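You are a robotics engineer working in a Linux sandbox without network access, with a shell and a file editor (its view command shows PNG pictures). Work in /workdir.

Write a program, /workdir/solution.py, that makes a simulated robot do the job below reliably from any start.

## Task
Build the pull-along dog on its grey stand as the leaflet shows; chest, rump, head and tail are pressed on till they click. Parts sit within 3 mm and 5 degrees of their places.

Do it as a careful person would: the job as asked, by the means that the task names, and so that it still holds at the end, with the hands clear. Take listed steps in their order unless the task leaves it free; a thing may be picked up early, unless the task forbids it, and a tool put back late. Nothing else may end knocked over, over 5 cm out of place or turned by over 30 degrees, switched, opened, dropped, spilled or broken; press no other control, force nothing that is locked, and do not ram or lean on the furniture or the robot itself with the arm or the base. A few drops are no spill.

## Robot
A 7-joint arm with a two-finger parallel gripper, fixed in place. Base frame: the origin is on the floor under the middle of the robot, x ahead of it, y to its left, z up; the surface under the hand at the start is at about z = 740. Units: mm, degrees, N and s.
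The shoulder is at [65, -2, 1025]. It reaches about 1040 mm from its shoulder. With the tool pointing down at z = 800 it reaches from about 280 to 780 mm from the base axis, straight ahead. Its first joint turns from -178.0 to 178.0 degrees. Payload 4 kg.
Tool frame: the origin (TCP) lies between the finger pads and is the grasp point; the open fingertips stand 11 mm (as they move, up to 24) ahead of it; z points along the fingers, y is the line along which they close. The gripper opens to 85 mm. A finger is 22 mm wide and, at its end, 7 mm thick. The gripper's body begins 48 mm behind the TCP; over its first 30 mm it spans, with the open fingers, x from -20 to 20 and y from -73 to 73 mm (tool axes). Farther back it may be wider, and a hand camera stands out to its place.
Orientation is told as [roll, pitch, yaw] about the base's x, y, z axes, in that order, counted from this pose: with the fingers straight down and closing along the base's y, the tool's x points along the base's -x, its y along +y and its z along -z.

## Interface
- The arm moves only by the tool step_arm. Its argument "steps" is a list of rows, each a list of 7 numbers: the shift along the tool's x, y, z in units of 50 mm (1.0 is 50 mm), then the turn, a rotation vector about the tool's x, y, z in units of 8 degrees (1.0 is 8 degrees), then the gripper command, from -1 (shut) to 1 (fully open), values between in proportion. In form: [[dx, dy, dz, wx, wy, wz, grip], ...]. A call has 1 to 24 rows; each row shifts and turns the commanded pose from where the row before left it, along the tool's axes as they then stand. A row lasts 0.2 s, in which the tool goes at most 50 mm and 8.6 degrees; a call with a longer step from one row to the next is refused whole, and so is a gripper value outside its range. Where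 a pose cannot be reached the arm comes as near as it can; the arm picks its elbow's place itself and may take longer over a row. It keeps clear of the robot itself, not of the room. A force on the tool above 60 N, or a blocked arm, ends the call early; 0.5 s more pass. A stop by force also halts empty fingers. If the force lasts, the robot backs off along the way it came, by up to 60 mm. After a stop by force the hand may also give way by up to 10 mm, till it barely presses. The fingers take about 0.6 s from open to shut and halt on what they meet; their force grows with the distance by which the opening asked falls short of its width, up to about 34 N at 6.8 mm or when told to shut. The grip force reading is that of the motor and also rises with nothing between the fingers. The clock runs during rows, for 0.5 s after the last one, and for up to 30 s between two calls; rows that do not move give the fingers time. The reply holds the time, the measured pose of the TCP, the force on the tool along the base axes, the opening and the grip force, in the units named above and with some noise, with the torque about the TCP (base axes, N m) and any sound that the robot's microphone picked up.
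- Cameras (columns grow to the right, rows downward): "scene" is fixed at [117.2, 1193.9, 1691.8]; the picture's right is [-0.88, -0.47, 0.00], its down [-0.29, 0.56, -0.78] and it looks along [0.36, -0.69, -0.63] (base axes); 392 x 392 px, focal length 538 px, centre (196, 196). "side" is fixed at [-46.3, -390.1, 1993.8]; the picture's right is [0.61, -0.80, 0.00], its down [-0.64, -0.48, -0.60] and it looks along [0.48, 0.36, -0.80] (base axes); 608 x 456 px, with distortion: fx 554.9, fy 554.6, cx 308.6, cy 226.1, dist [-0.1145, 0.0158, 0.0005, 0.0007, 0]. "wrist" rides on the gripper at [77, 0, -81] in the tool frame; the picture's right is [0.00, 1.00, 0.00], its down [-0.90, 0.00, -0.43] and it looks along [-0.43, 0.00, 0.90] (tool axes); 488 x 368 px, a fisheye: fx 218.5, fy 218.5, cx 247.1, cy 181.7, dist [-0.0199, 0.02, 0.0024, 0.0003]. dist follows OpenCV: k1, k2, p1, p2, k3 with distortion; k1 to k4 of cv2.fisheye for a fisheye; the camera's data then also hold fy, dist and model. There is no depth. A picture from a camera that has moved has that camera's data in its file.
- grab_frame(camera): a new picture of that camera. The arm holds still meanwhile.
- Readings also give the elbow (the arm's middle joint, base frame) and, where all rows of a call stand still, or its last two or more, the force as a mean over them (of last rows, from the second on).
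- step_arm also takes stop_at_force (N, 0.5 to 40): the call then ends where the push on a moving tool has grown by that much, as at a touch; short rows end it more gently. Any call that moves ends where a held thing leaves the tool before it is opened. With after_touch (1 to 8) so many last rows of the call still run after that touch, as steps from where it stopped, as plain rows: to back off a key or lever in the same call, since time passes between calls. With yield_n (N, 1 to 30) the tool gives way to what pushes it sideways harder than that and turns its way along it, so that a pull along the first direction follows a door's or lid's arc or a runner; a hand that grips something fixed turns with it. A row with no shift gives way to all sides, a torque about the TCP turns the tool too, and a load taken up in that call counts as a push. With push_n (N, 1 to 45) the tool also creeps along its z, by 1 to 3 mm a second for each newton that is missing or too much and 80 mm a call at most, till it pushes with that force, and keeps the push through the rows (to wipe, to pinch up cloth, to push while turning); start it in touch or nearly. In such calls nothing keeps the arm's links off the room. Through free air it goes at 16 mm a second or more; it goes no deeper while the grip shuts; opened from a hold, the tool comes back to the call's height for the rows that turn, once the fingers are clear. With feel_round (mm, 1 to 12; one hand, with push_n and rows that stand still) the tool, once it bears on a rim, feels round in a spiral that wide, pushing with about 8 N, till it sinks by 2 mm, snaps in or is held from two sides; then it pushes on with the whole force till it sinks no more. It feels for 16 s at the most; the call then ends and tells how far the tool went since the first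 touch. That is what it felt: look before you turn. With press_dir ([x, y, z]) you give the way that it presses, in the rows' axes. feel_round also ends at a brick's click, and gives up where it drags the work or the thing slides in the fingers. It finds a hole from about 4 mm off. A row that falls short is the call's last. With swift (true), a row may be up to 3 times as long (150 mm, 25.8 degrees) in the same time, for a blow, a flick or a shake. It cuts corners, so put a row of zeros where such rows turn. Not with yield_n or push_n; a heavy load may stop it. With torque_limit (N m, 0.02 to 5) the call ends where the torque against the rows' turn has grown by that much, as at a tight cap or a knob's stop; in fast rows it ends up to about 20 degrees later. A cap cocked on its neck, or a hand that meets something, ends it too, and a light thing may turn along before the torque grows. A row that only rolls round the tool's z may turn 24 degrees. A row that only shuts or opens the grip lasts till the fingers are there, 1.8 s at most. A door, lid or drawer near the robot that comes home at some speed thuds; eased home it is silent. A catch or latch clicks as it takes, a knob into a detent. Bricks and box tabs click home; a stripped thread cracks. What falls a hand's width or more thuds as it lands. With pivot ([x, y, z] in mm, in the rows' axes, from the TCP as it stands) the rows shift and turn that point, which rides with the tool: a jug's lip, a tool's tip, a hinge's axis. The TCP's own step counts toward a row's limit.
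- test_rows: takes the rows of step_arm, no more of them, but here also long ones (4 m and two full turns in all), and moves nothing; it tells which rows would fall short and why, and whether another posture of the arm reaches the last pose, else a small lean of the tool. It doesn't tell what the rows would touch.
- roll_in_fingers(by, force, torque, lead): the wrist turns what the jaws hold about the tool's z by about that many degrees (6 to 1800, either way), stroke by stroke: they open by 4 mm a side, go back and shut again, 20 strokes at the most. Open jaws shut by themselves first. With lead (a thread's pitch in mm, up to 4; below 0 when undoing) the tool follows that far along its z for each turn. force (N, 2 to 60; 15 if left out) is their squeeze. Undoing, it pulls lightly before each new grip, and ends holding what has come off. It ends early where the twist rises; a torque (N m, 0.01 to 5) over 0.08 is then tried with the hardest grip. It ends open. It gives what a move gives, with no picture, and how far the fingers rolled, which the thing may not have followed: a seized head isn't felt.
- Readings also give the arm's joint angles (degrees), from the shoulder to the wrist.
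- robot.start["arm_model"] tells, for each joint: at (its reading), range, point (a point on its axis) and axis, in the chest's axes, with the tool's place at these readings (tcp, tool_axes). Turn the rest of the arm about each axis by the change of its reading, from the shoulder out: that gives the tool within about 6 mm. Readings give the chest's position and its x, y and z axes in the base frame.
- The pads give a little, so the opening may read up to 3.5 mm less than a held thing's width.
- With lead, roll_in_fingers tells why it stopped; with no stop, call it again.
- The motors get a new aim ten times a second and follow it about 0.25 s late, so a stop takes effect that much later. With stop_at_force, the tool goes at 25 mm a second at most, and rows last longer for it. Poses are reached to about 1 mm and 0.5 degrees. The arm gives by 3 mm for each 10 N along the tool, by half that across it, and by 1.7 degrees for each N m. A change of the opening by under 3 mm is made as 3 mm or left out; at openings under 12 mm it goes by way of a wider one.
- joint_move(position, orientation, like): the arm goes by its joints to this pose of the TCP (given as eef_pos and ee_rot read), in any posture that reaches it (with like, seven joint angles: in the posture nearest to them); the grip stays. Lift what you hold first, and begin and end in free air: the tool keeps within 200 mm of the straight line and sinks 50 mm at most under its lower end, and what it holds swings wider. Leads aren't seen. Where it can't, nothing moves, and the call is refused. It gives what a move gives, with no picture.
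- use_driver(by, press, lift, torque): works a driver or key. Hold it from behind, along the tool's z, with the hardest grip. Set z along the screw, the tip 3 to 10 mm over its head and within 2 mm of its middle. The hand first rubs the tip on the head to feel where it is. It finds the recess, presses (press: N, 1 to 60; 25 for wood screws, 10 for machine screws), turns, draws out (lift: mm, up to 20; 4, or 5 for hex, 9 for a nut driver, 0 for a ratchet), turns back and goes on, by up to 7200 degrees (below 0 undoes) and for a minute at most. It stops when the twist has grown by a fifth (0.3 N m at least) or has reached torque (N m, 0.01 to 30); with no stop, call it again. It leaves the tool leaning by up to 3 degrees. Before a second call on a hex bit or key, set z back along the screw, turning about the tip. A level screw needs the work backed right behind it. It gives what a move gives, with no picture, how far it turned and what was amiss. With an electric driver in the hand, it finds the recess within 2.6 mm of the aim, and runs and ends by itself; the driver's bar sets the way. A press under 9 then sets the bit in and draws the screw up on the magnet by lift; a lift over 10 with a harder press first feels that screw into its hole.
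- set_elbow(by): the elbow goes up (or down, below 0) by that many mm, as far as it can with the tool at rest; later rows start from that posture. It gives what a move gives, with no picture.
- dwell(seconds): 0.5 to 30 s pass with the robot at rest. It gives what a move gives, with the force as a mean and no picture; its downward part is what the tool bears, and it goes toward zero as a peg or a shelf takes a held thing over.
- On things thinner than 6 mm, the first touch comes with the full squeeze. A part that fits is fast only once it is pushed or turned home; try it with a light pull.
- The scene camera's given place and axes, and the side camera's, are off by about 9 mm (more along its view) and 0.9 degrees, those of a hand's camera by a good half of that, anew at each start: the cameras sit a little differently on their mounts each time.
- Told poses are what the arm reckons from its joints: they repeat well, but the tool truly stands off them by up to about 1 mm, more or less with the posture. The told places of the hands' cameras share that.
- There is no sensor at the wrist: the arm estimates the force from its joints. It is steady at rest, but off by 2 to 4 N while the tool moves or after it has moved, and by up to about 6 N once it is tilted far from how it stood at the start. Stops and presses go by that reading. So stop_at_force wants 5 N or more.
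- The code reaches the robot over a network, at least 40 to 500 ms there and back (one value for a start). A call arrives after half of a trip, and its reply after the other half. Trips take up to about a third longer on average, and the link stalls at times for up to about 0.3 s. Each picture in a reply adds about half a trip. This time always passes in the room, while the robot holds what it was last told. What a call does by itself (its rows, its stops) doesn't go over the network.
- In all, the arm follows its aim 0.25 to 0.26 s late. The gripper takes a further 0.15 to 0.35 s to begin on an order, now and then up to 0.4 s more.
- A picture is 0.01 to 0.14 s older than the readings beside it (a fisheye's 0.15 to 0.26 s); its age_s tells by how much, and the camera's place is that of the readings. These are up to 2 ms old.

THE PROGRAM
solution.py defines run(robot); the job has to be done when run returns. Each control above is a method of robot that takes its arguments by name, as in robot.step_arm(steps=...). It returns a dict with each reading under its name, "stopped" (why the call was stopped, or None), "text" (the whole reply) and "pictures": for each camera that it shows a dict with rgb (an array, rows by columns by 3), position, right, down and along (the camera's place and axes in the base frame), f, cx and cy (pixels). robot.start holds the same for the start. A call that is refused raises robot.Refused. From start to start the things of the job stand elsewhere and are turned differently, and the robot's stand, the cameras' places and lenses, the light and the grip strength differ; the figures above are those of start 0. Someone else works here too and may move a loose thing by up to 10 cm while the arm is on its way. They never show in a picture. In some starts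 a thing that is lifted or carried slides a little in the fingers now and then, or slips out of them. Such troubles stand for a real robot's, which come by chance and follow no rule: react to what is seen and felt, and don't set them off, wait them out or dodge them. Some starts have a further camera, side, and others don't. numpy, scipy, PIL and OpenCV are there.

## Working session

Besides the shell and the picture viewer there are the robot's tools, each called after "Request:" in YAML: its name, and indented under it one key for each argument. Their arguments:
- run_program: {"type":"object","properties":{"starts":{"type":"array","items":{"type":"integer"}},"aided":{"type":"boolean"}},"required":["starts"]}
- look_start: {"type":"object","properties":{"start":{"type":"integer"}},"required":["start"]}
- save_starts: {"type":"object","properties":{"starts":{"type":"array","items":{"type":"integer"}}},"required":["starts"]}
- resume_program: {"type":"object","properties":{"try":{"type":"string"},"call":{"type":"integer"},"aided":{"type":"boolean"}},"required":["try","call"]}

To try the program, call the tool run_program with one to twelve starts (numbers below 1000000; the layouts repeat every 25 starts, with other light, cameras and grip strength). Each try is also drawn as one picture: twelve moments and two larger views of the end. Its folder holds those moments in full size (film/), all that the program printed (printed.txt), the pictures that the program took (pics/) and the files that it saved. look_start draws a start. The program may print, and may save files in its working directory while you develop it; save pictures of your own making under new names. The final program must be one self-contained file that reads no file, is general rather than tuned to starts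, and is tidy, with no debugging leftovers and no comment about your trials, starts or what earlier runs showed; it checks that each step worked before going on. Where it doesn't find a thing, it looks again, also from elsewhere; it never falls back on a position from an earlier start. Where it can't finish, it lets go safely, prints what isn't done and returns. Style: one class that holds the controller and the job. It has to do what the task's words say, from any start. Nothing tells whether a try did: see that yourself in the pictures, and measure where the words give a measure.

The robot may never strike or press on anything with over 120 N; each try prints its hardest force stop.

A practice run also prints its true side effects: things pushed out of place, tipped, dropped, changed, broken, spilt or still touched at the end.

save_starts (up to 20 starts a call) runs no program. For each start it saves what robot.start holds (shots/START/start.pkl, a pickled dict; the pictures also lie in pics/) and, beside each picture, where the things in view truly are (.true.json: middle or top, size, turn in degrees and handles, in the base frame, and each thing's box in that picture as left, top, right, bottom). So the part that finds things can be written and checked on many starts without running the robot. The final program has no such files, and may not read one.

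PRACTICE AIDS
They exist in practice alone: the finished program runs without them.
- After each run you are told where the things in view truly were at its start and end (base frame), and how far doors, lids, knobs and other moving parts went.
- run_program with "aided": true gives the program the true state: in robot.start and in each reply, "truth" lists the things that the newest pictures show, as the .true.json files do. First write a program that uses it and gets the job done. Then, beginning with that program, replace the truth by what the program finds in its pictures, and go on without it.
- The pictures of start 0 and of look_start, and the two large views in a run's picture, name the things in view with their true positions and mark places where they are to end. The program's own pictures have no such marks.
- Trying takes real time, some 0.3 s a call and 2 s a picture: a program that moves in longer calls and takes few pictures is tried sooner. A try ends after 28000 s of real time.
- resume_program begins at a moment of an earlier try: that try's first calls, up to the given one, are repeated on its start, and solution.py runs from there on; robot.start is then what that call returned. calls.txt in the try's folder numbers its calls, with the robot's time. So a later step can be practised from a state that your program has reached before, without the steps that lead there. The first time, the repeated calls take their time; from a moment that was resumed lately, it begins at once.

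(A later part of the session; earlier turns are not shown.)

```bash
cd /workdir; cat src/a_head.py src/b_models.py
```

```text
"""Builds the pull-along dog on its stand.

Every part has a model made of convex solids. The wrist camera finds the parts by matching these
models to its pictures, a planner chooses grasps (and regrasps on the table, where a part lies the
wrong way or far out), and each part is measured again in the fingers before it is put in place.
Units are mm, degrees and N; a pose is a 4 x 4 matrix, in the base frame unless told otherwise.
"""
import itertools
from collections import Counter
from functools import lru_cache
from types import SimpleNamespace

import cv2
import numpy as np
from scipy.spatial import ConvexHull, cKDTree
from scipy.spatial.transform import Rotation

TABLE_Z = 740.0
X, Y, Z = np.eye(3)
DOWN = np.diag([-1.0, 1.0, -1.0])  # the tool's axes at roll = pitch = yaw = 0


# ---------------------------------------------------------------- poses

def pose(place=(0, 0, 0), turn=(0, 0, 0)):
    """The pose at a place, turned by a rotation vector in degrees or by a matrix."""
    T = np.eye(4)
    turn = np.asarray(turn, float)
    T[:3, :3] = turn if turn.ndim == 2 else Rotation.from_rotvec(turn, degrees=True).as_matrix()
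    T[:3, 3] = place
    return T


def inverse(T):
    return pose(-T[:3, :3].T @ T[:3, 3], T[:3, :3].T)


def apply(T, points):
    return np.asarray(points, float) @ T[:3, :3].T + T[:3, 3]


def shifted(T, by):
    return pose(by) @ T


def turn_of(R):
    """The rotation vector of a matrix or pose, in degrees."""
    return Rotation.from_matrix(R[:3, :3]).as_rotvec(degrees=True)


def unit(v):
    v = np.asarray(v, float)
    return v / (np.linalg.norm(v, axis=-1, keepdims=True) + 1e-12)


def angle(a, b):
    return np.degrees(np.arccos(np.clip(np.sum(unit(a) * unit(b), axis=-1), -1, 1)))


def heading(degrees):
    return np.array([np.cos(np.radians(degrees)), np.sin(np.radians(degrees)), 0.0])


def bearing(v):
    return float(np.degrees(np.arctan2(v[1], v[0])))


def swing(a, b):
    """The least turn that takes direction a to direction b, as a pose."""
    axis = np.cross(unit(a), unit(b))
    if np.linalg.norm(axis) < 1e-6:
        axis = np.cross(a, Y if abs(unit(a)[1]) < 0.9 else X)
    return pose(turn=unit(axis) * angle(a, b))


def upright_tool(place, yaw):
    return pose(place, yaw * Z) @ pose(turn=DOWN)


# ---------------------------------------------------------------- models

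TABLE, ORANGE, RED, BLUE, WOOD, BROWN, GREY, BLACK, PAPER, SHADE = range(10)
BOTH = (-1, 1)


def box(x, y, z):
    return np.array(list(itertools.product(x, y, z)), float)


def lathe(profile, axis=2, centre=(0, 0, 0), sides=24):
    """The points of a round body from (position along the axis, radius) pairs."""
    a = np.arange(sides) * 2 * np.pi / sides
    rings = [np.c_[r * np.cos(a), r * np.sin(a), np.full(sides, h)] for h, r in profile]
    return np.roll(np.vstack(rings), axis + 1, axis=1) + centre


def solid(colour, points, facing=None):
    """A convex solid with samples along its edges. With `facing` it is a flat mark on a face."""
    hull = ConvexHull(points)
    samples = []
    for i, (corners, neighbours) in enumerate(zip(hull.simplices, hull.neighbors)):
        for k, j in enumerate(neighbours):
            n1, n2 = hull.equations[i, :3], hull.equations[j, :3]
            a, b = points[np.delete(corners, k)]
            length = np.linalg.norm(b - a)
            if j > i and n1 @ n2 < 0.9999 and length > 0.5:
                count = int(np.ceil(length / (2.5 if length < 250 else 8)))
                samples += [np.r_[a + (b - a) * (s + 0.5) / count, (b - a) / length, n1, n2]
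                            for s in range(count)]
    corners, edges = points[hull.vertices], np.array(samples).reshape(-1, 4, 3)
    middle = (corners.min(0) + corners.max(0)) / 2
    probes = np.r_[corners, edges[:, 0]]
    probes = probes[np.unique((probes / 5).round(), axis=0, return_index=True)[1]]
    return SimpleNamespace(colour=colour, corners=corners, facing=facing, middle=middle, edges=edges,
                           probes=probes, radius=np.linalg.norm(corners - middle, axis=1).max(),
                           planes=np.unique(hull.equations.round(4), axis=0))


def spot(centre, facing, radius, colour=SHADE):
    """A round hole or painted spot."""
    axis = int(np.argmax(np.abs(facing)))
    return solid(colour, lathe([(-0.1, radius), (0.1, radius)], axis, centre, 12), facing)


def body_block(end, radius):
    """The block of chest or rump, with one upper edge rounded."""
    a = np.radians(np.linspace(0, 90, 7))
    side = np.r_[[(-47, 0), (-47, 44), (47, 0)],
                 np.c_[47 - radius + radius * np.cos(a), 44 - radius + radius * np.sin(a)]]
    return np.array([(end * x, y, z) for x, z in side for y in (-20, 20)])


def build_models():
    """Each thing in its own frame: x toward the dog's nose and z up, as built."""
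    ball = lathe([(5 * np.sin(a), max(5 * np.cos(a), 0.01)) for a in np.radians(range(-90, 91, 30))], sides=12)
    skull = (box((-18, 18), (-15, 15), (5, 37))[:, None] + ball).reshape(-1, 3)
    flap = [(8.8, 7.5), (13.15, -25.2), (7.7, -32.5), (2.5, -36)]
    return {
        "stand": [solid(GREY, box((-60, 60), (-45, 45), (0, 4))),
                  solid(GREY, box((-97, 97), (-17.7, 17.7), (4, 30)))]
        + [solid(GREY, np.r_[box((96.5 * s, 100 * s), (-14, 14), (4, 30)),
                             box((100 * s, 102 * s), (-14, 14), (38, 38))]) for s in BOTH]
        + [solid(GREY, box((-14, 14), (21 * s, 25 * s), (4, 41))) for s in BOTH],
        "block": [solid(WOOD, box((-75, 75), (-20, 20), (0, 50)))],
        "leaflet": [solid(PAPER, np.array([(x, 210.0 * s, z) for x, z in ((0, 0), (146, 265), (190, 0)) for s in BOTH]))],
        "chassis": [solid(WOOD, box((-95, 95), (-20, 20), (0, 18))),
                    solid(RED, lathe([(95, 2.85), (105, 2.85)], 0, (0, 0, 13), 12)),
                    solid(RED, lathe([(104.3, 3), (106.3, 5.3), (111.4, 5.3), (113.4, 3)], 0, (0, 0, 13), 12))]
        + [solid(WOOD, lathe([(18, 4), (30, 4)], 2, (x, 0, 0), 12)) for x in (83, 33, -17, -83)]
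        + [solid(SHADE, box((60 * s - 4.5, 60 * s + 4.5), (-19.5, 19.5), (17.9, 18.1)), Z) for s in BOTH],
        "wheels": [solid(WOOD, lathe([(-24, 4), (24, 4)], 1, sides=12))]
        + [solid(RED, lathe([(24 * s, 21), (25 * s, 22), (33 * s, 22), (34 * s, 21)], 1)) for s in BOTH]
        + [solid(WOOD, lathe([(34 * s, 8), (35 * s, 7)], 1, sides=12), s * Y) for s in BOTH],
        "chest": [solid(ORANGE, body_block(1, 11)), solid(WOOD, box((13.2, 27), (-6.9, 6.9), (44, 70)))]
        + [spot((x, 0, 0), -Z, 4.3) for x in (35, -15)],
        "rump": [solid(ORANGE, body_block(-1, 20)), spot((-18, 0, 44), Z, 4.25)]
        + [spot((x, 0, 0), -Z, 4.3) for x in (31, -35)]
        + [spot((x, 20 * s, z), s * Y, r) for s in BOTH for x, z, r in ((-0.4, 21, 14), (24.4, 29, 7))],
        "collar": [solid(BLUE, lathe([(0, 18), (1, 19), (9, 19), (10, 18)]))]
        + [spot((0, 0, 5 + 5 * s), s * Z, 10.8) for s in BOTH],
        "head": [solid(ORANGE, skull),
                 solid(ORANGE, lathe([(21, 14.5), (53, 10), (56, 7)], 0, (0, 0, 17), 16)),
                 solid(BLACK, lathe([(56, 4), (59, 6), (64, 3)], 0, (0, 0, 18.5), 12)),
                 solid(SHADE, box((-7.3, 7.3), (-7.3, 7.3), (-0.1, 0.1)), -Z)]
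        + [spot((-4, 10.5 * s, 42), Z, 3.2) for s in BOTH]
        + [spot((13.5, 20 * s, 29.5), s * Y, 2.5) for s in BOTH],
        "ear": [solid(BROWN, box((-8.7, 8.7), (-5.5, 10.7), (0, 7.5))),
                solid(BROWN, np.array([(s * x, y, z) for x, z in flap for s in BOTH for y in (10.7, 15.9)])),
                solid(WOOD, lathe([(-12, 2.9), (0, 2.9)], sides=12))],
        "tail": [solid(WOOD, lathe([(-12, 4), (0, 4)], sides=12)),
                 solid(BROWN, lathe([(0, 7), (5.5, 7), (6.5, 4.5)], sides=16)),
                 solid(BROWN, lathe([(5.5, 4.7), (39, 3.2)], sides=12)),
                 solid(BROWN, lathe([(39, 5.5), (42.4, 8.9), (50.6, 8.9), (54, 5.5)], sides=16))],
    }


MODELS = build_models()


def tip_ahead(gap):
    """How far the fingertips stand ahead of the TCP at this opening."""
    return np.sqrt(57.5 ** 2 - (gap / 2 - 5.7) ** 2) - 33.0


@lru_cache(maxsize=None)
def hand_model(gap):
    """The fingers and the palm in the tool frame at this opening; the two pads come first."""
    y, z = gap / 2, tip_ahead(gap)
    pads = [solid(BLACK, np.r_[box((-8.6, 8.6), (s * (y + 0.4), s * (y + 6.9)), (z, z)),
                               box((-10.8, 10.8), (s * (y + 0.4), s * (y + 6.9)), (z - 7, z - 37.7))]) for s in BOTH]
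    slabs = [(8, [(y + 7, z - 3), (y + 11, z - 7), (y + 15, z - 36), (y + 7, z - 38)]),
             (14, [(y + 2, z - 38), (y + 16, z - 35), (y + 31, z - 47), (y + 30, z - 57), (y + 2, z - 50)]),
             (19.5, [(y + 2, z - 41), (y + 12, z - 41), (y + 14, z - 50), (20, -80), (7, -76)]),
             (12, [(y + 19, z - 46), (y + 31, z - 46), (68, -75), (66, -92), (30, -90), (50, -68)])]
    fingers = [solid(BLACK, np.array([(x, s * a, b) for a, b in outline for x in (-half, half)]))
               for half, outline in slabs for s in BOTH]
    palm = solid(BLACK, np.r_[box((-20, 20), (-30, 30), (-55, -55)), box((-37, 37), (-42, 42), (-78, -150))])
    return pads + fingers + [palm]


# What the hand carries behind its fingers: the camera, two housings and the wrist.
WRIST = [solid(BLACK, apply(pose((77, 0, -81), -25.4 * Y), box((-16, 16), (-18, 18), (-28, 3)))),
         solid(BLACK, box((35, 80), (-47, 47), (-135, -178))),
         solid(BLACK, box((-58, -35), (-18, 18), (-98, -140))),
         solid(BLACK, lathe([(-150, 49), (-360, 49)], sides=8))]


def thing(kind, T, model=None):
    """Something in the room. A held thing's pose, like the hand's, is in the tool frame."""
    return SimpleNamespace(name=object(), kind=kind, pose=T, model=model or MODELS[kind],
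                           held=False, built=False, askew=False)


def cast(origin, rays, model):
    """Where each ray from the origin first enters the model: (distance, colour)."""
    nearest, colour = np.full(len(rays), np.inf), np.full(len(rays), TABLE)
    for s in model:
        to = s.middle - origin
        near = np.flatnonzero(to @ to - np.maximum(rays @ to, 0) ** 2 < s.radius ** 2)
        if len(near):
            rate = rays[near] @ s.planes[:, :3].T
            at = -(s.planes[:, :3] @ origin + s.planes[:, 3]) / np.where(rate == 0, 1e-12, rate)
            enter = np.where(rate < 0, at, 0).max(1)
            hit = (enter < np.where(rate >= 0, at, np.inf).min(1)) & (enter < nearest[near])
            nearest[near[hit]], colour[near[hit]] = enter[hit], s.colour
    return nearest, colour


def distance_to(model, points, limit=25.0):
    """A lower bound of the least distance of the points from the model, below 0 inside."""
    for s in model:
        if s.facing is None:
            near = points[((points - s.middle) ** 2).sum(1) < (s.radius + limit) ** 2]
            if len(near):
                limit = min(limit, (near @ s.planes[:, :3].T + s.planes[:, 3]).max(1).min())
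    return limit


def probes_of(model):
    return np.vstack([s.probes for s in model if s.facing is None])


def corners_of(model):
    return np.vstack([s.corners for s in model if s.facing is None])


def space_between(a, at_a, b, at_b):
    """About how far two models at these poses are apart, up to 25 mm."""
    b_in_a = inverse(at_a) @ at_b
    space = distance_to(b, apply(inverse(b_in_a), probes_of(a)))
    return distance_to(a, apply(b_in_a, probes_of(b)), space) if 0 < space < 25 else space


def middle_of(item):
    corners = corners_of(item.model)
    return apply(item.pose, (corners.min(0) + corners.max(0)) / 2)


def resting(model, up, place, yaw, height=TABLE_Z):
    """The pose of a model that rests with that axis up, with its middle over the place."""
    T = pose(turn=yaw * Z) @ swing(up, Z)
    corners = corners_of(model)
    middle = apply(T, (corners.min(0) + corners.max(0)) / 2)
    return shifted(T, (place[0] - middle[0], place[1] - middle[1], height - apply(T, corners)[:, 2].min()))
```

```bash
cd /workdir; cat src/b_parts.py src/c_camera.py
```

```text
# ---------------------------------------------------------------- parts and steps

def part_facts(rests, steady, grips, spins=None, entry=12.0, clicks=False):
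    """What is known of a kind of part.

    rests: the axes that can point up when it lies about, the first `steady` of them safely; grips: (centre, closing direction, depths
    of the fingertips beyond the centre, cost); spins: the axis that it is round about, and whether
    its two ends are alike; entry: how far it sinks after it first meets its host.
    """
    alike = [np.eye(4)]
    if spins is not None:
        axis, ends_alike = spins
        alike = [pose(turn=a * axis) for a in range(0, 360, 30)]
        if ends_alike is not None:
            alike += [S @ pose(2 * np.asarray(ends_alike, float), 180 * X) for S in alike]
    return SimpleNamespace(rests=unit(rests), steady=steady, grips=grips, alike=np.array(alike),
                           axis=None if spins is None else spins[0], entry=entry, clicks=clicks)


ROUND_Z = [heading(a) for a in range(0, 180, 30)]
PARTS = {
    "chassis": part_facts([Z, -Z, Y, -Y], 1,
                          [((x, 0, 9), Y, (6.5, 2, -2), 0) for x in (-29, 29)]
                          + [((x, 0, 9), Y, (6.5, 2, -2), 6) for x in (0, -45, 45)]
                          + [((x, 0, 25), X, (3, -2), 10) for x in (33, -17)], entry=10),
    "wheels": part_facts([Z, Y], 1,
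                         [((0, 0, 0), Y, (12,), 0)]
                         + [((0, y, 0), d[[0, 2, 1]], (8,), 8 + abs(y) / 5) for y in (0, -29, 29) for d in ROUND_Z],
                         spins=(Y, (0, 0, 0)), entry=9),
    "chest": part_facts([Z, Y, -Y, X, -X, (0.56, 0, -0.83)], 5,
                        [((x, 0, 28), Y, (8, 2), abs(x - 8) / 8) for x in (8, -20)]
                        + [((x, 0, 22), Z, (10, 2), 3) for x in (-10, -28)]
                        + [((20, 0, z), d, (7, 2), 2) for z in (57, 62) for d in (X, Y)], clicks=True),
    "rump": part_facts([Z, Y, -Y, X, -X, -Z], 6,
                       [((x, 0, z), d, (8, 2), abs(x) / 8 + 3 * d[2]) for x in (0, -22, 22) for z, d in ((28, Y), (22, Z))],
                       clicks=True),
    "collar": part_facts([Z, X], 1, [((0, 0, 5), d, (3.5, 1, -1.5), 0) for d in ROUND_Z],
                         spins=(Z, (0, 0, 5)), entry=26),
    "head": part_facts([Z, Y, -Y, X, -Z], 5, [((2, 0, 21), d, (10, 3), 3 * d[2]) for d in (Y, Z)],
                       entry=16, clicks=True),
    "ear": part_facts([(0, 0.883, 0.469), -Y, -Z, (0.99, 0, 0.13), (-0.99, 0, 0.13)], 3,
                      [((0, y, 3), X, (5, 1.5), abs(y - 6) / 4) for y in (6, 10)]
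                      + [((0, 13, -25), X, (4, 1), 3), ((0, 5, 3), Y, (2.5,), 6), ((0, 13, -24), Y, (6, 0), 6)]),
    "tail": part_facts([(1, 0, -0.045), -Z], 1,
                       [((0, 0, 46.5), d, (8, 4), 0) for d in ROUND_Z], spins=(Z, None), clicks=True),
}

# The leaflet's steps: the part, what it goes on, and where.
STEPS = [
    ("chassis", "stand", pose((0, 0, 30))),
    ("wheels", "chassis", pose((60, 0, 13))),
    ("wheels", "chassis", pose((-60, 0, 13))),
    ("chest", "chassis", pose((48, 0, 18))),
    ("rump", "chassis", pose((-48, 0, 18))),
    ("collar", "chest", pose((20, 0, 44))),
    ("head", "chest", pose((20, 0, 54))),
    ("ear", "head", pose((-4, 10.5, 42))),
    ("ear", "head", pose((-4, -10.5, 42), 180 * Z)),
    ("tail", "rump", pose((-18, 0, 44))),
]
COUNTS = Counter(["stand", "leaflet", "block"] + [kind for kind, _, _ in STEPS])
MAIN_COLOUR = {kind: max(model, key=lambda s: ConvexHull(s.corners).volume).colour for kind, model in MODELS.items()}
LEAST_PATCH = {GREY: 3000, PAPER: 8000, ORANGE: 500, RED: 120, BLUE: 120, WOOD: 1200, BROWN: 100}  # in square mm
LEAST_AGREED = {kind: 0.35 if colour in (BROWN, RED, BLUE) else 0.6 for kind, colour in MAIN_COLOUR.items()}
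ALL_WAYS = np.array([np.sqrt(1 - z * z) * heading(137.5 * i) + z * Z for i, z in enumerate(np.linspace(-0.99, 0.99, 70))])


def same_pose(a, b, shift, turn):
    """Whether two things are of a kind and lie alike, within a shift and a turn."""
    if a.kind != b.kind or np.linalg.norm(middle_of(a) - middle_of(b)) > shift:
        return False
    alike = PARTS[a.kind].alike if a.kind in PARTS else [np.eye(4), pose(turn=180 * Z)]
    return min(np.linalg.norm(turn_of(inverse(a.pose) @ b.pose @ S)) for S in alike) < turn


@lru_cache(maxsize=None)
def grasps_of(kind):
    """All grasps of a part: the tool's poses in the part's frame, the widths and the costs."""
    model = MODELS[kind]
    points = np.vstack([np.r_[s.corners, s.edges[:, 0]] for s in model])
    tools, widths, costs = [], [], []
    for centre, across, depths, cost in PARTS[kind].grips:
        first = unit(np.cross(across, np.cross(Z, across))) if abs(across[2]) < 0.99 else X
        for a, depth in itertools.product(range(0, 360, 15), depths):
            along = apply(pose(turn=a * across), first)
            axes = np.c_[np.cross(across, along), across, along]
            x, y, z = ((points - centre) @ axes - (0, 0, depth)).T
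            between = y[(np.abs(x) < 11) & (z < 0) & (z > -37)]
            if len(between) < 4 or abs(between.max() + between.min()) > 2 or np.ptp(between) > 75:
                continue
            width = np.ptp(between)
            tool = pose(centre + along * (depth - tip_ahead(width)), axes)
            if space_between(hand_model(round(width) + 6) + WRIST, tool, model, np.eye(4)) > 1.5:
                tools += [tool, tool @ pose(turn=180 * Z)]
                widths += [width] * 2
                costs += [cost + (depths[0] - depth) / 2] * 2
    return np.array(tools), np.array(widths), np.array(costs)


# ---------------------------------------------------------------- the arm

SHOULDER = np.array([60.0, 0.0, 1024.8])
UPPER_ARM, FOREARM, HAND = 420.8, 314.3, 309.5
CAMERA_PLACE, CAMERA_AXIS = np.array([77.0, 0.0, -81.0]), np.array([-0.43, 0.0, 0.9])


def postures(tools):
    """For each tool pose the easiest joint angles, and the strain in them (inf if out of reach)."""
    def dot(a, b):
        return (a * b).sum(-1)

    tx, ty, tz, place = np.moveaxis(tools[:, :3], -1, 0)
    wrist = place - HAND * tz - SHOULDER
    span, out = np.linalg.norm(wrist, axis=1), unit(wrist)
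    lift = np.arccos(np.clip((UPPER_ARM ** 2 + span ** 2 - FOREARM ** 2) / (2 * UPPER_ARM * span), -1, 1))[:, None]
    side = unit(np.cross(Z, out))
    best, least = np.zeros((len(tools), 7)), np.full(len(tools), np.inf)
    for swivel in np.radians([0, 20, -20, 40, -40]):
        upper = np.cos(lift) * out + np.sin(lift) * (np.cos(swivel) * np.cross(out, side) + np.sin(swivel) * side)
        fore = unit(wrist - UPPER_ARM * upper)
        y2, y4 = unit(np.cross(Z, upper)), unit(np.cross(upper, fore))
        q = np.degrees([np.arctan2(upper[:, 1], upper[:, 0]), np.arccos(np.clip(upper[:, 2], -1, 1)),
                        -np.arctan2(dot(fore, y2), dot(fore, np.cross(y2, upper))), np.radians(angle(upper, fore)),
                        -np.arctan2(dot(tz, y4), dot(tz, np.cross(y4, fore))), np.radians(angle(fore, tz)),
                        np.arctan2(dot(fore, ty), dot(fore, tx))]).T
        over = np.abs(q[:, 4]) > 100
        q[over] = (q[over] * (1, 1, 1, 1, 1, -1, 1) + (0, 0, 0, 0, 180, 0, 180) + 180) % 360 - 180
        j4, j6, j7 = np.abs(q[:, [3, 5, 6]].T)
        strain = 6 * swivel ** 2 + (np.maximum(j7 - 130, 0) / 14) ** 2 + (np.maximum(j6 - 95, 0) / 8) ** 2
        strain += (np.maximum(20 - j6, 0) / 9) ** 2 + (np.maximum(40 - j4, 0) / 10) ** 2
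        strain[(j4 < 14) | (j4 > 138) | (j6 > 112) | (j7 > 166)] = np.inf
        best[strain < least] = q[strain < least]
        least = np.minimum(strain, least)
    return best, least


def tool_at(joints):
    """The tool's pose at these joint angles, to about a centimetre."""
    T = pose(SHOULDER)
    for q, axis, length in zip(joints, (Z, Y, -Z, Y, -Z, Y, -Z), (0, UPPER_ARM, 0, FOREARM, 0, HAND, 0)):
        T = T @ pose(turn=q * axis) @ pose(length * Z)
    return T @ pose(turn=180 * Z)


# ---------------------------------------------------------------- pictures

# How each colour looks beside the table's, as (red-green, green-blue, log brightness):
# its looks from full light to deep shade, and the spread round them.
LOOKS = {
    TABLE: ([(0, 0, 0.1), (0.018, 0.012, -0.8)], (0.006, 0.007, 0.12)),
    ORANGE: ([(0.115, 0.06, -0.45), (0.19, 0.125, -0.8), (0.165, 0.105, -1.3)], (0.016, 0.012, 0.15)),
    RED: ([(0.2, 0.02, -0.65), (0.38, 0.025, -0.8), (0.34, 0.03, -1.3)], (0.04, 0.014, 0.17)),
    BLUE: ([(-0.05, -0.14, -0.45), (-0.11, -0.25, -0.9)], (0.018, 0.03, 0.17)),
    WOOD: ([(0.04, 0.033, -0.15), (0.06, 0.063, -0.4), (0.075, 0.07, -1.0)], (0.007, 0.009, 0.12)),
    BROWN: ([(0.03, -0.02, -0.88), (0.085, 0.03, -1.45)], (0.011, 0.013, 0.13)),
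    GREY: ([(-0.015, -0.037, -0.6), (-0.006, -0.028, -1.25)], (0.006, 0.008, 0.1)),
    BLACK: ([(-0.012, -0.025, -1.4), (0, -0.01, -2.3)], (0.016, 0.018, 0.15)),
    PAPER: ([(-0.009, -0.026, 0.1), (-0.005, -0.02, -0.35)], (0.005, 0.006, 0.1)),
}


def to_pixels(lens, points):
    """Pixels of points that are given in the fisheye camera's own frame."""
    r = np.hypot(points[..., 0], points[..., 1]) + 1e-9
    t = np.arctan2(r, points[..., 2])
    k = lens["dist"]
    scale = t * (1 + t ** 2 * (k[0] + t ** 2 * (k[1] + t ** 2 * (k[2] + t ** 2 * k[3])))) / r
    return points[..., :2] * scale[..., None] * (lens["f"], lens["fy"]) + (lens["cx"], lens["cy"])


def to_rays(lens, pixels):
    xy = (pixels - (lens["cx"], lens["cy"])) / (lens["f"], lens["fy"])
    d = np.linalg.norm(xy, axis=-1) + 1e-9
    t, k = d, lens["dist"]
    for _ in range(6):
        t = d / (1 + t ** 2 * (k[0] + t ** 2 * (k[1] + t ** 2 * (k[2] + t ** 2 * k[3]))))
    return np.concatenate([xy * (np.sin(t) / d)[..., None], np.cos(t)[..., None]], axis=-1)


def sample(image, pixels):
    """The image at a two-dimensional array of pixel positions, interpolated."""
    pixels = pixels.astype(np.float32)
    return cv2.remap(image, pixels[..., 0], pixels[..., 1], cv2.INTER_LINEAR)


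def colour_shares(balanced):
    """For each pixel of a white-balanced picture, how likely each colour is."""
    soft = cv2.GaussianBlur(balanced, (0, 0), 0.7)
    r, g, b = np.moveaxis(soft, -1, 0)
    total = r + g + b + 0.03
    look = np.stack([(r - g) / total, (g - b) / total, np.log(total / 3)], axis=-1)
    shares = []
    for colour in sorted(LOOKS):
        looks, spread = map(np.float32, LOOKS[colour])
        least = np.inf
        for a, b in zip(looks / spread, looks[1:] / spread):
            off = look / spread - a
            off -= np.clip(off @ (b - a) / ((b - a) @ (b - a)), 0, 1)[..., None] * (b - a)
            least = np.minimum(least, np.einsum("ijk,ijk->ij", off, off))
        shares.append((1 + least / 6) ** -3 / np.sqrt(spread.prod()))
    shares = np.array(shares) / np.sum(shares, axis=0)
    shade = np.clip((-0.55 - look[..., 2]) / 0.7, 0, 1)
    return np.concatenate([shares, shade[None]]).astype(np.float32)
```

```bash
cd /workdir; cat src/d_motion.py src/e_vision.py
```

```text
# ---------------------------------------------------------------- the robot at work

OPEN = 85.0
REGRASP = 12.0  # the cost of putting a part down and taking it anew
BACK_OFF = 55.0  # how far behind a grasp the hand stops to look
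LYING = np.array([8, 8, 0.4, 0.3, 0.3, 8.0])  # how far off a pose may be: three shifts, three turns
FREE = np.array([6, 6, 6, 8, 8, 8.0])
SETTLED = np.array([1.5, 1.5, 0.4, 0.2, 0.2, 0.8])
MOUNT = np.array([5, 5, 8, 0.5, 0.5, 0.5])
HELD = np.array([2.5, 0.4, 1.0, 0.5, 3.0, 0.5])


class DogBuilder:
    """Controls the arm and builds the dog. A step that goes amiss raises RuntimeError and is tried anew."""

    def __init__(self, robot):
        self.robot = robot
        self.mount = np.eye(4)  # where the wrist camera truly sits, in the frame that is told for it
        self.items = []
        self.load = None
        self.grip = 1.0
        self.clicked = False
        self.setbacks = 0
        self.chance = np.random.default_rng(0)
        self.read(robot.start)

    def find(self, kind):
        return next((item for item in self.items if item.kind == kind), None)

    def forget(self, *gone):
        self.items = [item for item in self.items if item not in gone]

    # ------------------------------------------------------------ moving

    def read(self, reply):
        turn = Rotation.from_euler("xyz", reply["ee_rot"], degrees=True).as_matrix()
        self.tool = pose(reply["eef_pos"], turn @ DOWN)
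        self.joints = np.array(reply["joint angles"], float)
        self.gap = reply["finger_gap"]
        self.force = np.array(reply["force"], float)
        self.stopped = reply.get("stopped")
        self.clicked |= "click" in reply.get("text", "").lower()

    def follow(self, waypoints, stride=40.0, **options):
        """Goes through the waypoints in straight rows, till a call is stopped."""
        path = []
        for a, b in zip([self.tool] + waypoints, waypoints):
            shift, turn = b[:3, 3] - a[:3, 3], turn_of(inverse(a) @ b)
            count = int(max(np.linalg.norm(shift) / stride, np.linalg.norm(turn) / 7)) + 1
            path += [shifted(a, shift * f) @ pose(turn=turn * f) for f in np.arange(1, count + 1) / count]
        for first in range(0, len(path), 22):
            part = path[first:first + 22]
            steps = [inverse(a) @ b for a, b in zip([self.tool] + part, part)]
            rows = [np.r_[T[:3, 3] / 50, turn_of(T) / 8] for T in steps]
            pieces = int(max(np.linalg.norm(rows[0][:3]), np.linalg.norm(rows[0][3:])) / 0.98) + 1
            if pieces > 3:
                raise RuntimeError("the arm fell short of its path")
            self.send([rows[0] / pieces] * pieces + rows[1:], **options)
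            if self.stopped:
                break

    def send(self, rows, **options):
        steps = [[float(v) for v in row] + [self.grip] for row in rows]
        self.read(self.robot.step_arm(steps=steps, **options))

    def move(self, *waypoints, stride=40.0):
        """A move through free air."""
        self.follow(list(waypoints), stride)
        if self.stopped:
            raise RuntimeError(f"a move was stopped: {self.stopped}")
        self.check_load()

    def set_gap(self, gap):
        self.grip = float(np.clip(2 * gap / OPEN - 1, -1, 1))
        self.send([np.zeros(6)] * 3)

    def check_load(self):
        if self.load is not None and self.gap < self.load.width - 5:
            raise RuntimeError(f"the {self.load.kind} slipped out of the fingers")

    def space_at(self, tool, gap, ignore=(), load=None):
        """How far the hand at this pose, and what it holds, is from everything else."""
        bodies = [(hand_model(round(gap)) + WRIST, tool)] + ([(load.model, tool @ load.pose)] if load else [])
        space = 25.0
        for model, T in bodies:
            points = apply(T, probes_of(model))
            space = min(space, points[:, 2].min() - TABLE_Z + 3)
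            for item in self.items:
                if space > 0 and not item.held and item not in ignore:
                    reach = np.linalg.norm(np.ptp(corners_of(item.model), axis=0)) / 2 + 25
                    if ((points - middle_of(item)) ** 2).sum(1).min() < reach ** 2:
                        space = min(space, space_between(item.model, item.pose, model, T))
        return space

    def route(self, target, joints, margin):
        """The lowest way to the target that keeps the margin, turning as the joints allow."""
        shares = np.linspace(0, 1, int(np.abs(joints - self.joints).max() / 5) + 4)
        swept = [tool_at(self.joints + f * (joints - self.joints)) for f in shares]
        start, end = self.tool[:3, 3] - swept[0][:3, 3], target[:3, 3] - swept[-1][:3, 3]
        swept = [shifted(T, start + f * (end - start)) for T, f in zip(swept, shares)]
        low = max(self.tool[2, 3], target[2, 3])
        best, most = None, -np.inf
        for lift, pull in sorted(itertools.product(range(0, 240, 25), (0, 70, 140)), key=sum):
            path = [shifted(T, (low + lift - T[2, 3]) * Z - pull * np.sin(np.pi * f) ** 0.5 * unit(T[:3, 3] * (1, 1, 0)))
                    for T, f in zip(swept, shares)]
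            space = 25.0
            for T in path:
                space = min(space, self.space_at(T, max(self.gap, 1), load=self.load))
                if space <= most:
                    break
            if space > most:
                best, most = path, space
            if most >= margin:
                break
        if most < 3:
            raise RuntimeError("there is no free way")
        return best

    def travel(self, target):
        """Takes the hand, and what it holds, over everything in between to the target."""
        joints, strain = (a[0] for a in postures(target[None]))
        if np.isinf(strain):
            raise RuntimeError("a place is out of reach")
        if self.load is None and abs(self.joints[2]) > 45:
            self.straighten()
        self.move(*self.route(target, joints, 18), stride=40 if self.load is None else 30)
        self.move(target)
        if np.linalg.norm(self.tool[:3, 3] - target[:3, 3]) > 6 or np.linalg.norm(turn_of(inverse(self.tool) @ target)) > 4:
            raise RuntimeError("the arm fell short of its aim")

    def straighten(self):
        """Brings the elbow back up, high over the table."""
        side = np.clip(bearing(self.tool[:3, 3]), -45, 45)
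        self.move(shifted(self.tool, max(1010 - self.tool[2, 3], 0) * Z))
        home = upright_tool(520 * heading(side) + 1040 * Z, side + (90 if self.joints[6] < 0 else -90))
        angles = Rotation.from_matrix(home[:3, :3] @ DOWN).as_euler("xyz", degrees=True)
        self.read(self.robot.joint_move(position=home[:3, 3].tolist(), orientation=angles.tolist(),
                                        like=postures(home[None])[0][0].tolist()))

    def look(self):
        self.read(self.robot.dwell(seconds=0.5))
        return self.make_view(self.robot.grab_frame(camera="wrist")["pictures"]["wrist"], self.tool, self.gap)

    # ------------------------------------------------------------ fitting models to pictures

    def make_view(self, picture, tool, gap):
        """A wrist picture, balanced on the table's colour, with what is needed to measure in it."""
        hand = thing("hand", np.eye(4), hand_model(round(gap * 4) / 4))
        hand.held = True
        axes = np.array([picture["right"], picture["down"], picture["along"]], float).T
        told = pose(picture["position"], Rotation.from_matrix(axes).as_matrix())
        view = SimpleNamespace(lens=picture, told=told, tool=tool, hand=hand)
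        rgb = picture["rgb"].astype(np.float32)
        rows, columns = rgb.shape[:2]
        pixels = np.stack(np.meshgrid(np.arange(columns), np.arange(rows)), axis=-1).astype(float)
        view.lit = (np.linalg.norm(pixels - (picture["cx"], picture["cy"]), axis=-1) < 232).astype(np.float32)
        view.lit[:3] = view.lit[-3:] = 0
        view.rays = to_rays(picture, pixels[::2, ::2])
        camera = self.camera(view)
        rays = view.rays[::3, ::3].reshape(-1, 3) @ camera[:3, :3].T
        bare = np.isinf(self.trace(view, rays, self.items + [hand])[0]) & self.on_table(camera[:3, 3], rays)
        colours, lit = rgb[::6, ::6].reshape(-1, 3), view.lit[::6, ::6].ravel() > 0
        colours = colours[lit & bare] if (lit & bare).sum() > 50 else colours[lit]
        bright = colours[colours.sum(1) >= np.percentile(colours.sum(1), 40)]
        unclipped = colours[colours.max(1) < 248]
        if len(unclipped) > 30:
            unclipped = unclipped[unclipped.sum(1) >= np.percentile(unclipped.sum(1), 40)]
        tint = np.median(unit(unclipped if len(unclipped) > 18 else bright), axis=0)
        view.image = rgb / np.maximum(tint * np.median(bright[:, 2]) / tint[2], 1).astype(np.float32)
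        view.shares = colour_shares(view.image)
        return view

    def on_table(self, origin, rays):
        """Which rays end on the table, whose extent is known from the stand on it."""
        x, y, _ = (origin + rays * (TABLE_Z - origin[2]) / np.minimum(rays[:, 2:], -1e-3)).T
        stand = self.find("stand")
        if stand is None:
            return (x > 300) & (x < 900) & (np.abs(y) < 560)
        return (np.abs(x - stand.pose[0, 3] - 25) < 385) & (np.abs(y - stand.pose[1, 3] + 15) < 635)

    def camera(self, view):
        return view.told @ self.mount

    @staticmethod
    def placed(item, view):
        return view.tool @ item.pose if item.held else item.pose

    def trace(self, view, rays, scene):
        """What rays from the camera meet first: (distance, colour)."""
        origin = self.camera(view)[:3, 3]
        nearest, colour = np.full(len(rays), np.inf), np.full(len(rays), TABLE)
        for item in scene:
            back = inverse(self.placed(item, view))
            far, met = cast(apply(back, origin), rays @ back[:3, :3].T, item.model)
            colour = np.where(far < nearest, met, colour)
            nearest = np.minimum(far, nearest)
        return nearest, colour

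    def outline(self, view, item, scene):
        """The points of a thing's outline that show in a view, with the colours on either side."""
        camera, T = self.camera(view), self.placed(item, view)
        back = inverse(camera)
        eye = apply(inverse(T), camera[:3, 3])
        rims, inner = [], []
        for s in item.model[:2] if item.kind == "hand" else item.model:
            facing = np.einsum("nki,ni->nk", s.edges[:, 2:], eye - s.edges[:, 0])
            if s.facing is None or s.facing @ unit(eye - s.middle) > 0.3:
                rims.append(s.edges[facing[:, 0] * facing[:, 1] < 0])
                inner += [s.colour] * len(rims[-1])
        rims, inner = np.concatenate(rims), np.array(inner)
        points = apply(T, rims[:, 0])
        far = np.linalg.norm(points - camera[:3, 3], axis=1)
        rays = (points - camera[:3, 3]) / far[:, None]
        along = rims[:, 1] @ T[:3, :3].T
        outward = unit(np.cross(along, rays))
        outward *= np.sign(np.sum(outward * ((rims[:, 2] + rims[:, 3]) @ T[:3, :3].T), axis=1))[:, None]
        pixels = to_pixels(view.lens, apply(back, points))
        slope = np.stack([to_pixels(view.lens, apply(back, points + 0.1 * d)) - pixels for d in (X, Y, Z)], -1) * 10
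        tangent = unit(np.einsum("nij,nj->ni", slope, along))
        normal = tangent[:, ::-1] * (1, -1)
        normal *= np.sign(np.einsum("ni,nij,nj->n", normal, slope, outward))[:, None]
        beside = [unit(rays + outward * px / view.lens["f"]) for px in (0.0, 2.0, -1.5)]
        depth, colour = (a.reshape(3, -1) for a in self.trace(view, np.vstack(beside), scene))
        shows = (depth[0] > far - 1.0) & (colour[1] != inner) & (colour[2] == inner) & (points[:, 2] > TABLE_Z - 3)
        shows &= (depth[1] > far - 6.0) & (sample(view.lit, pixels[None])[0] > 0.9)
        shows &= ~((colour[1] == SHADE) | ((inner == SHADE) & np.isin(colour[1], (TABLE, GREY, BLACK, BROWN))))
        return SimpleNamespace(points=points[shows], pixels=pixels[shows], normal=normal[shows],
                               tangent=tangent[shows], inner=inner[shows], outer=colour[1][shows],
                               slope=np.einsum("ni,nij->nj", normal, slope)[shows])

    @staticmethod
    def find_edges(view, line, reach):
        """How many pixels outward of each outline point the picture's edge lies, and how clear it is."""
        steps = np.arange(-2 * np.ceil(reach) - 6, 2 * np.ceil(reach) + 7) / 2
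        across = line.pixels[:, None] + steps[:, None] * line.normal[:, None]
        profile = np.mean([sample(view.image, across + t * line.tangent[:, None]) for t in (-1, 0, 1)], axis=0)
        shares = np.array([sample(s, across) for s in view.shares])
        shares[GREY] += 0.5 * shares[BLACK]
        shares[BROWN] += 0.5 * shares[BLACK]
        shares[BLACK] = np.maximum(shares[BLACK], shares[SHADE])
        own = shares[line.inner, np.arange(len(across))]
        step = profile[:, 6:-2] - profile[:, 2:-6]
        strength = np.linalg.norm(step + profile[:, 5:-3] - profile[:, 3:-5], axis=-1) / 2
        change = np.maximum(own[:, :-8], own[:, 1:-7]) - np.minimum(own[:, 8:], own[:, 7:-1])
        darker = np.clip(step.mean(-1) / 0.12, 0, 1)
        change = np.where((line.inner == SHADE)[:, None], darker, np.clip(change, 0, 1))
        peak = (strength[:, 1:-1] >= strength[:, :-2]) & (strength[:, 1:-1] >= strength[:, 2:])
        clear = (np.minimum(strength / 0.12, 1) * np.sqrt(change))[:, 1:-1] * peak
        steps = steps[5:-5]
        best = np.argmax(clear * np.sqrt(strength[:, 1:-1]) / (1 + (steps / reach) ** 2), axis=1)
        n = np.arange(len(best))
        a, b, c = (strength[n, best + k] for k in range(3))
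        return steps[best] + 0.25 * np.clip((a - c) / np.minimum(a - 2 * b + c, -1e-6), -1, 1), clear[n, best]

    def fit(self, views, groups, reaches=(6, 4, 2.5, 1.5, 1.5), mount=None):
        """Moves things so that their outlines lie on the edges in the views.

        A group is (things, spread): the things move as one body, and the spread tells how far
        off they may be (three shifts, three turns; in the tool's axes where they are held).
        With `mount`, such a spread for the camera on its mount, the camera is fitted too.
        Gives for each group the share of its outline that was found.
        """
        moving = [item for items, _ in groups for item in items]
        scene = moving + [item for item in self.items if item not in moving]
        spread = np.concatenate([s for _, s in groups] + [mount if mount is not None else np.full(6, 1e-4)])
        moved, found = np.zeros(len(spread)), None
        for reach in reaches:
            centres = [middle_of(items[0]) for items, _ in groups]
            rows, offsets, weights, owners, colours = [], [], [], [], []
            for view in views:
                eye = self.camera(view)
                seen = [(g, item) for g, (items, _) in enumerate(groups) for item in items]
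                for g, item in seen + ([(-1, view.hand)] if mount is not None else []):
                    line = self.outline(view, item, scene + [view.hand])
                    if len(line.points) == 0:
                        continue
                    offset, clear = self.find_edges(view, line, reach)
                    row = np.zeros((len(offset), len(spread)))
                    if g >= 0:
                        frame = view.tool if item.held else np.eye(4)
                        arm = line.points - apply(frame, centres[g])
                        row[:, 6 * g:6 * g + 3] = line.slope @ frame[:3, :3]
                        row[:, 6 * g + 3:6 * g + 6] = np.radians(np.cross(arm, line.slope) @ frame[:3, :3])
                    row[:, -6:-3] = -line.slope @ eye[:3, :3]
                    row[:, -3:] = -np.radians(np.cross(line.points - eye[:3, 3], line.slope) @ eye[:3, :3])
                    rows.append(row), offsets.append(offset), weights.append(clear)
                    owners.append(np.full(len(offset), g)), colours.append(line.inner)
            if not rows:
                return [0.0] * len(groups)
            rows, offsets, weights, owners, colours = map(np.concatenate, (rows, offsets, weights, owners, colours))
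            step, prior = np.zeros(len(spread)), spread ** -2.0
            for scale in (reach, reach / 2, reach / 3, reach / 3):
                w = weights / (1 + ((offsets - rows @ step) / scale) ** 2) ** 2 / max(scale, 0.7) ** 2
                step = np.linalg.solve(rows.T @ (rows * w[:, None]) + np.diag(prior),
                                       rows.T @ (w * offsets) - prior * moved)
            moved += step
            for (items, _), centre, s in zip(groups, centres, step.reshape(-1, 6)):
                for item in items:
                    item.pose = pose(centre + s[:3], s[3:]) @ shifted(item.pose, -centre)
            if mount is not None:
                self.mount = self.mount @ pose(step[-6:-3], step[-3:])
            found = np.minimum(weights * 2, 1) * np.exp(-((offsets - rows @ step) / 1.2) ** 2)
        shares = []
        for g in range(len(groups)):
            mine = owners == g
            parts = [found[mine & (colours == c)] for c in np.unique(colours[mine])]
            worth = [np.sqrt(len(p)) for p in parts]
            shares.append(float(np.average([p.mean() for p in parts], weights=worth)) if mine.sum() > 12 else 0.0)
        return shares
```

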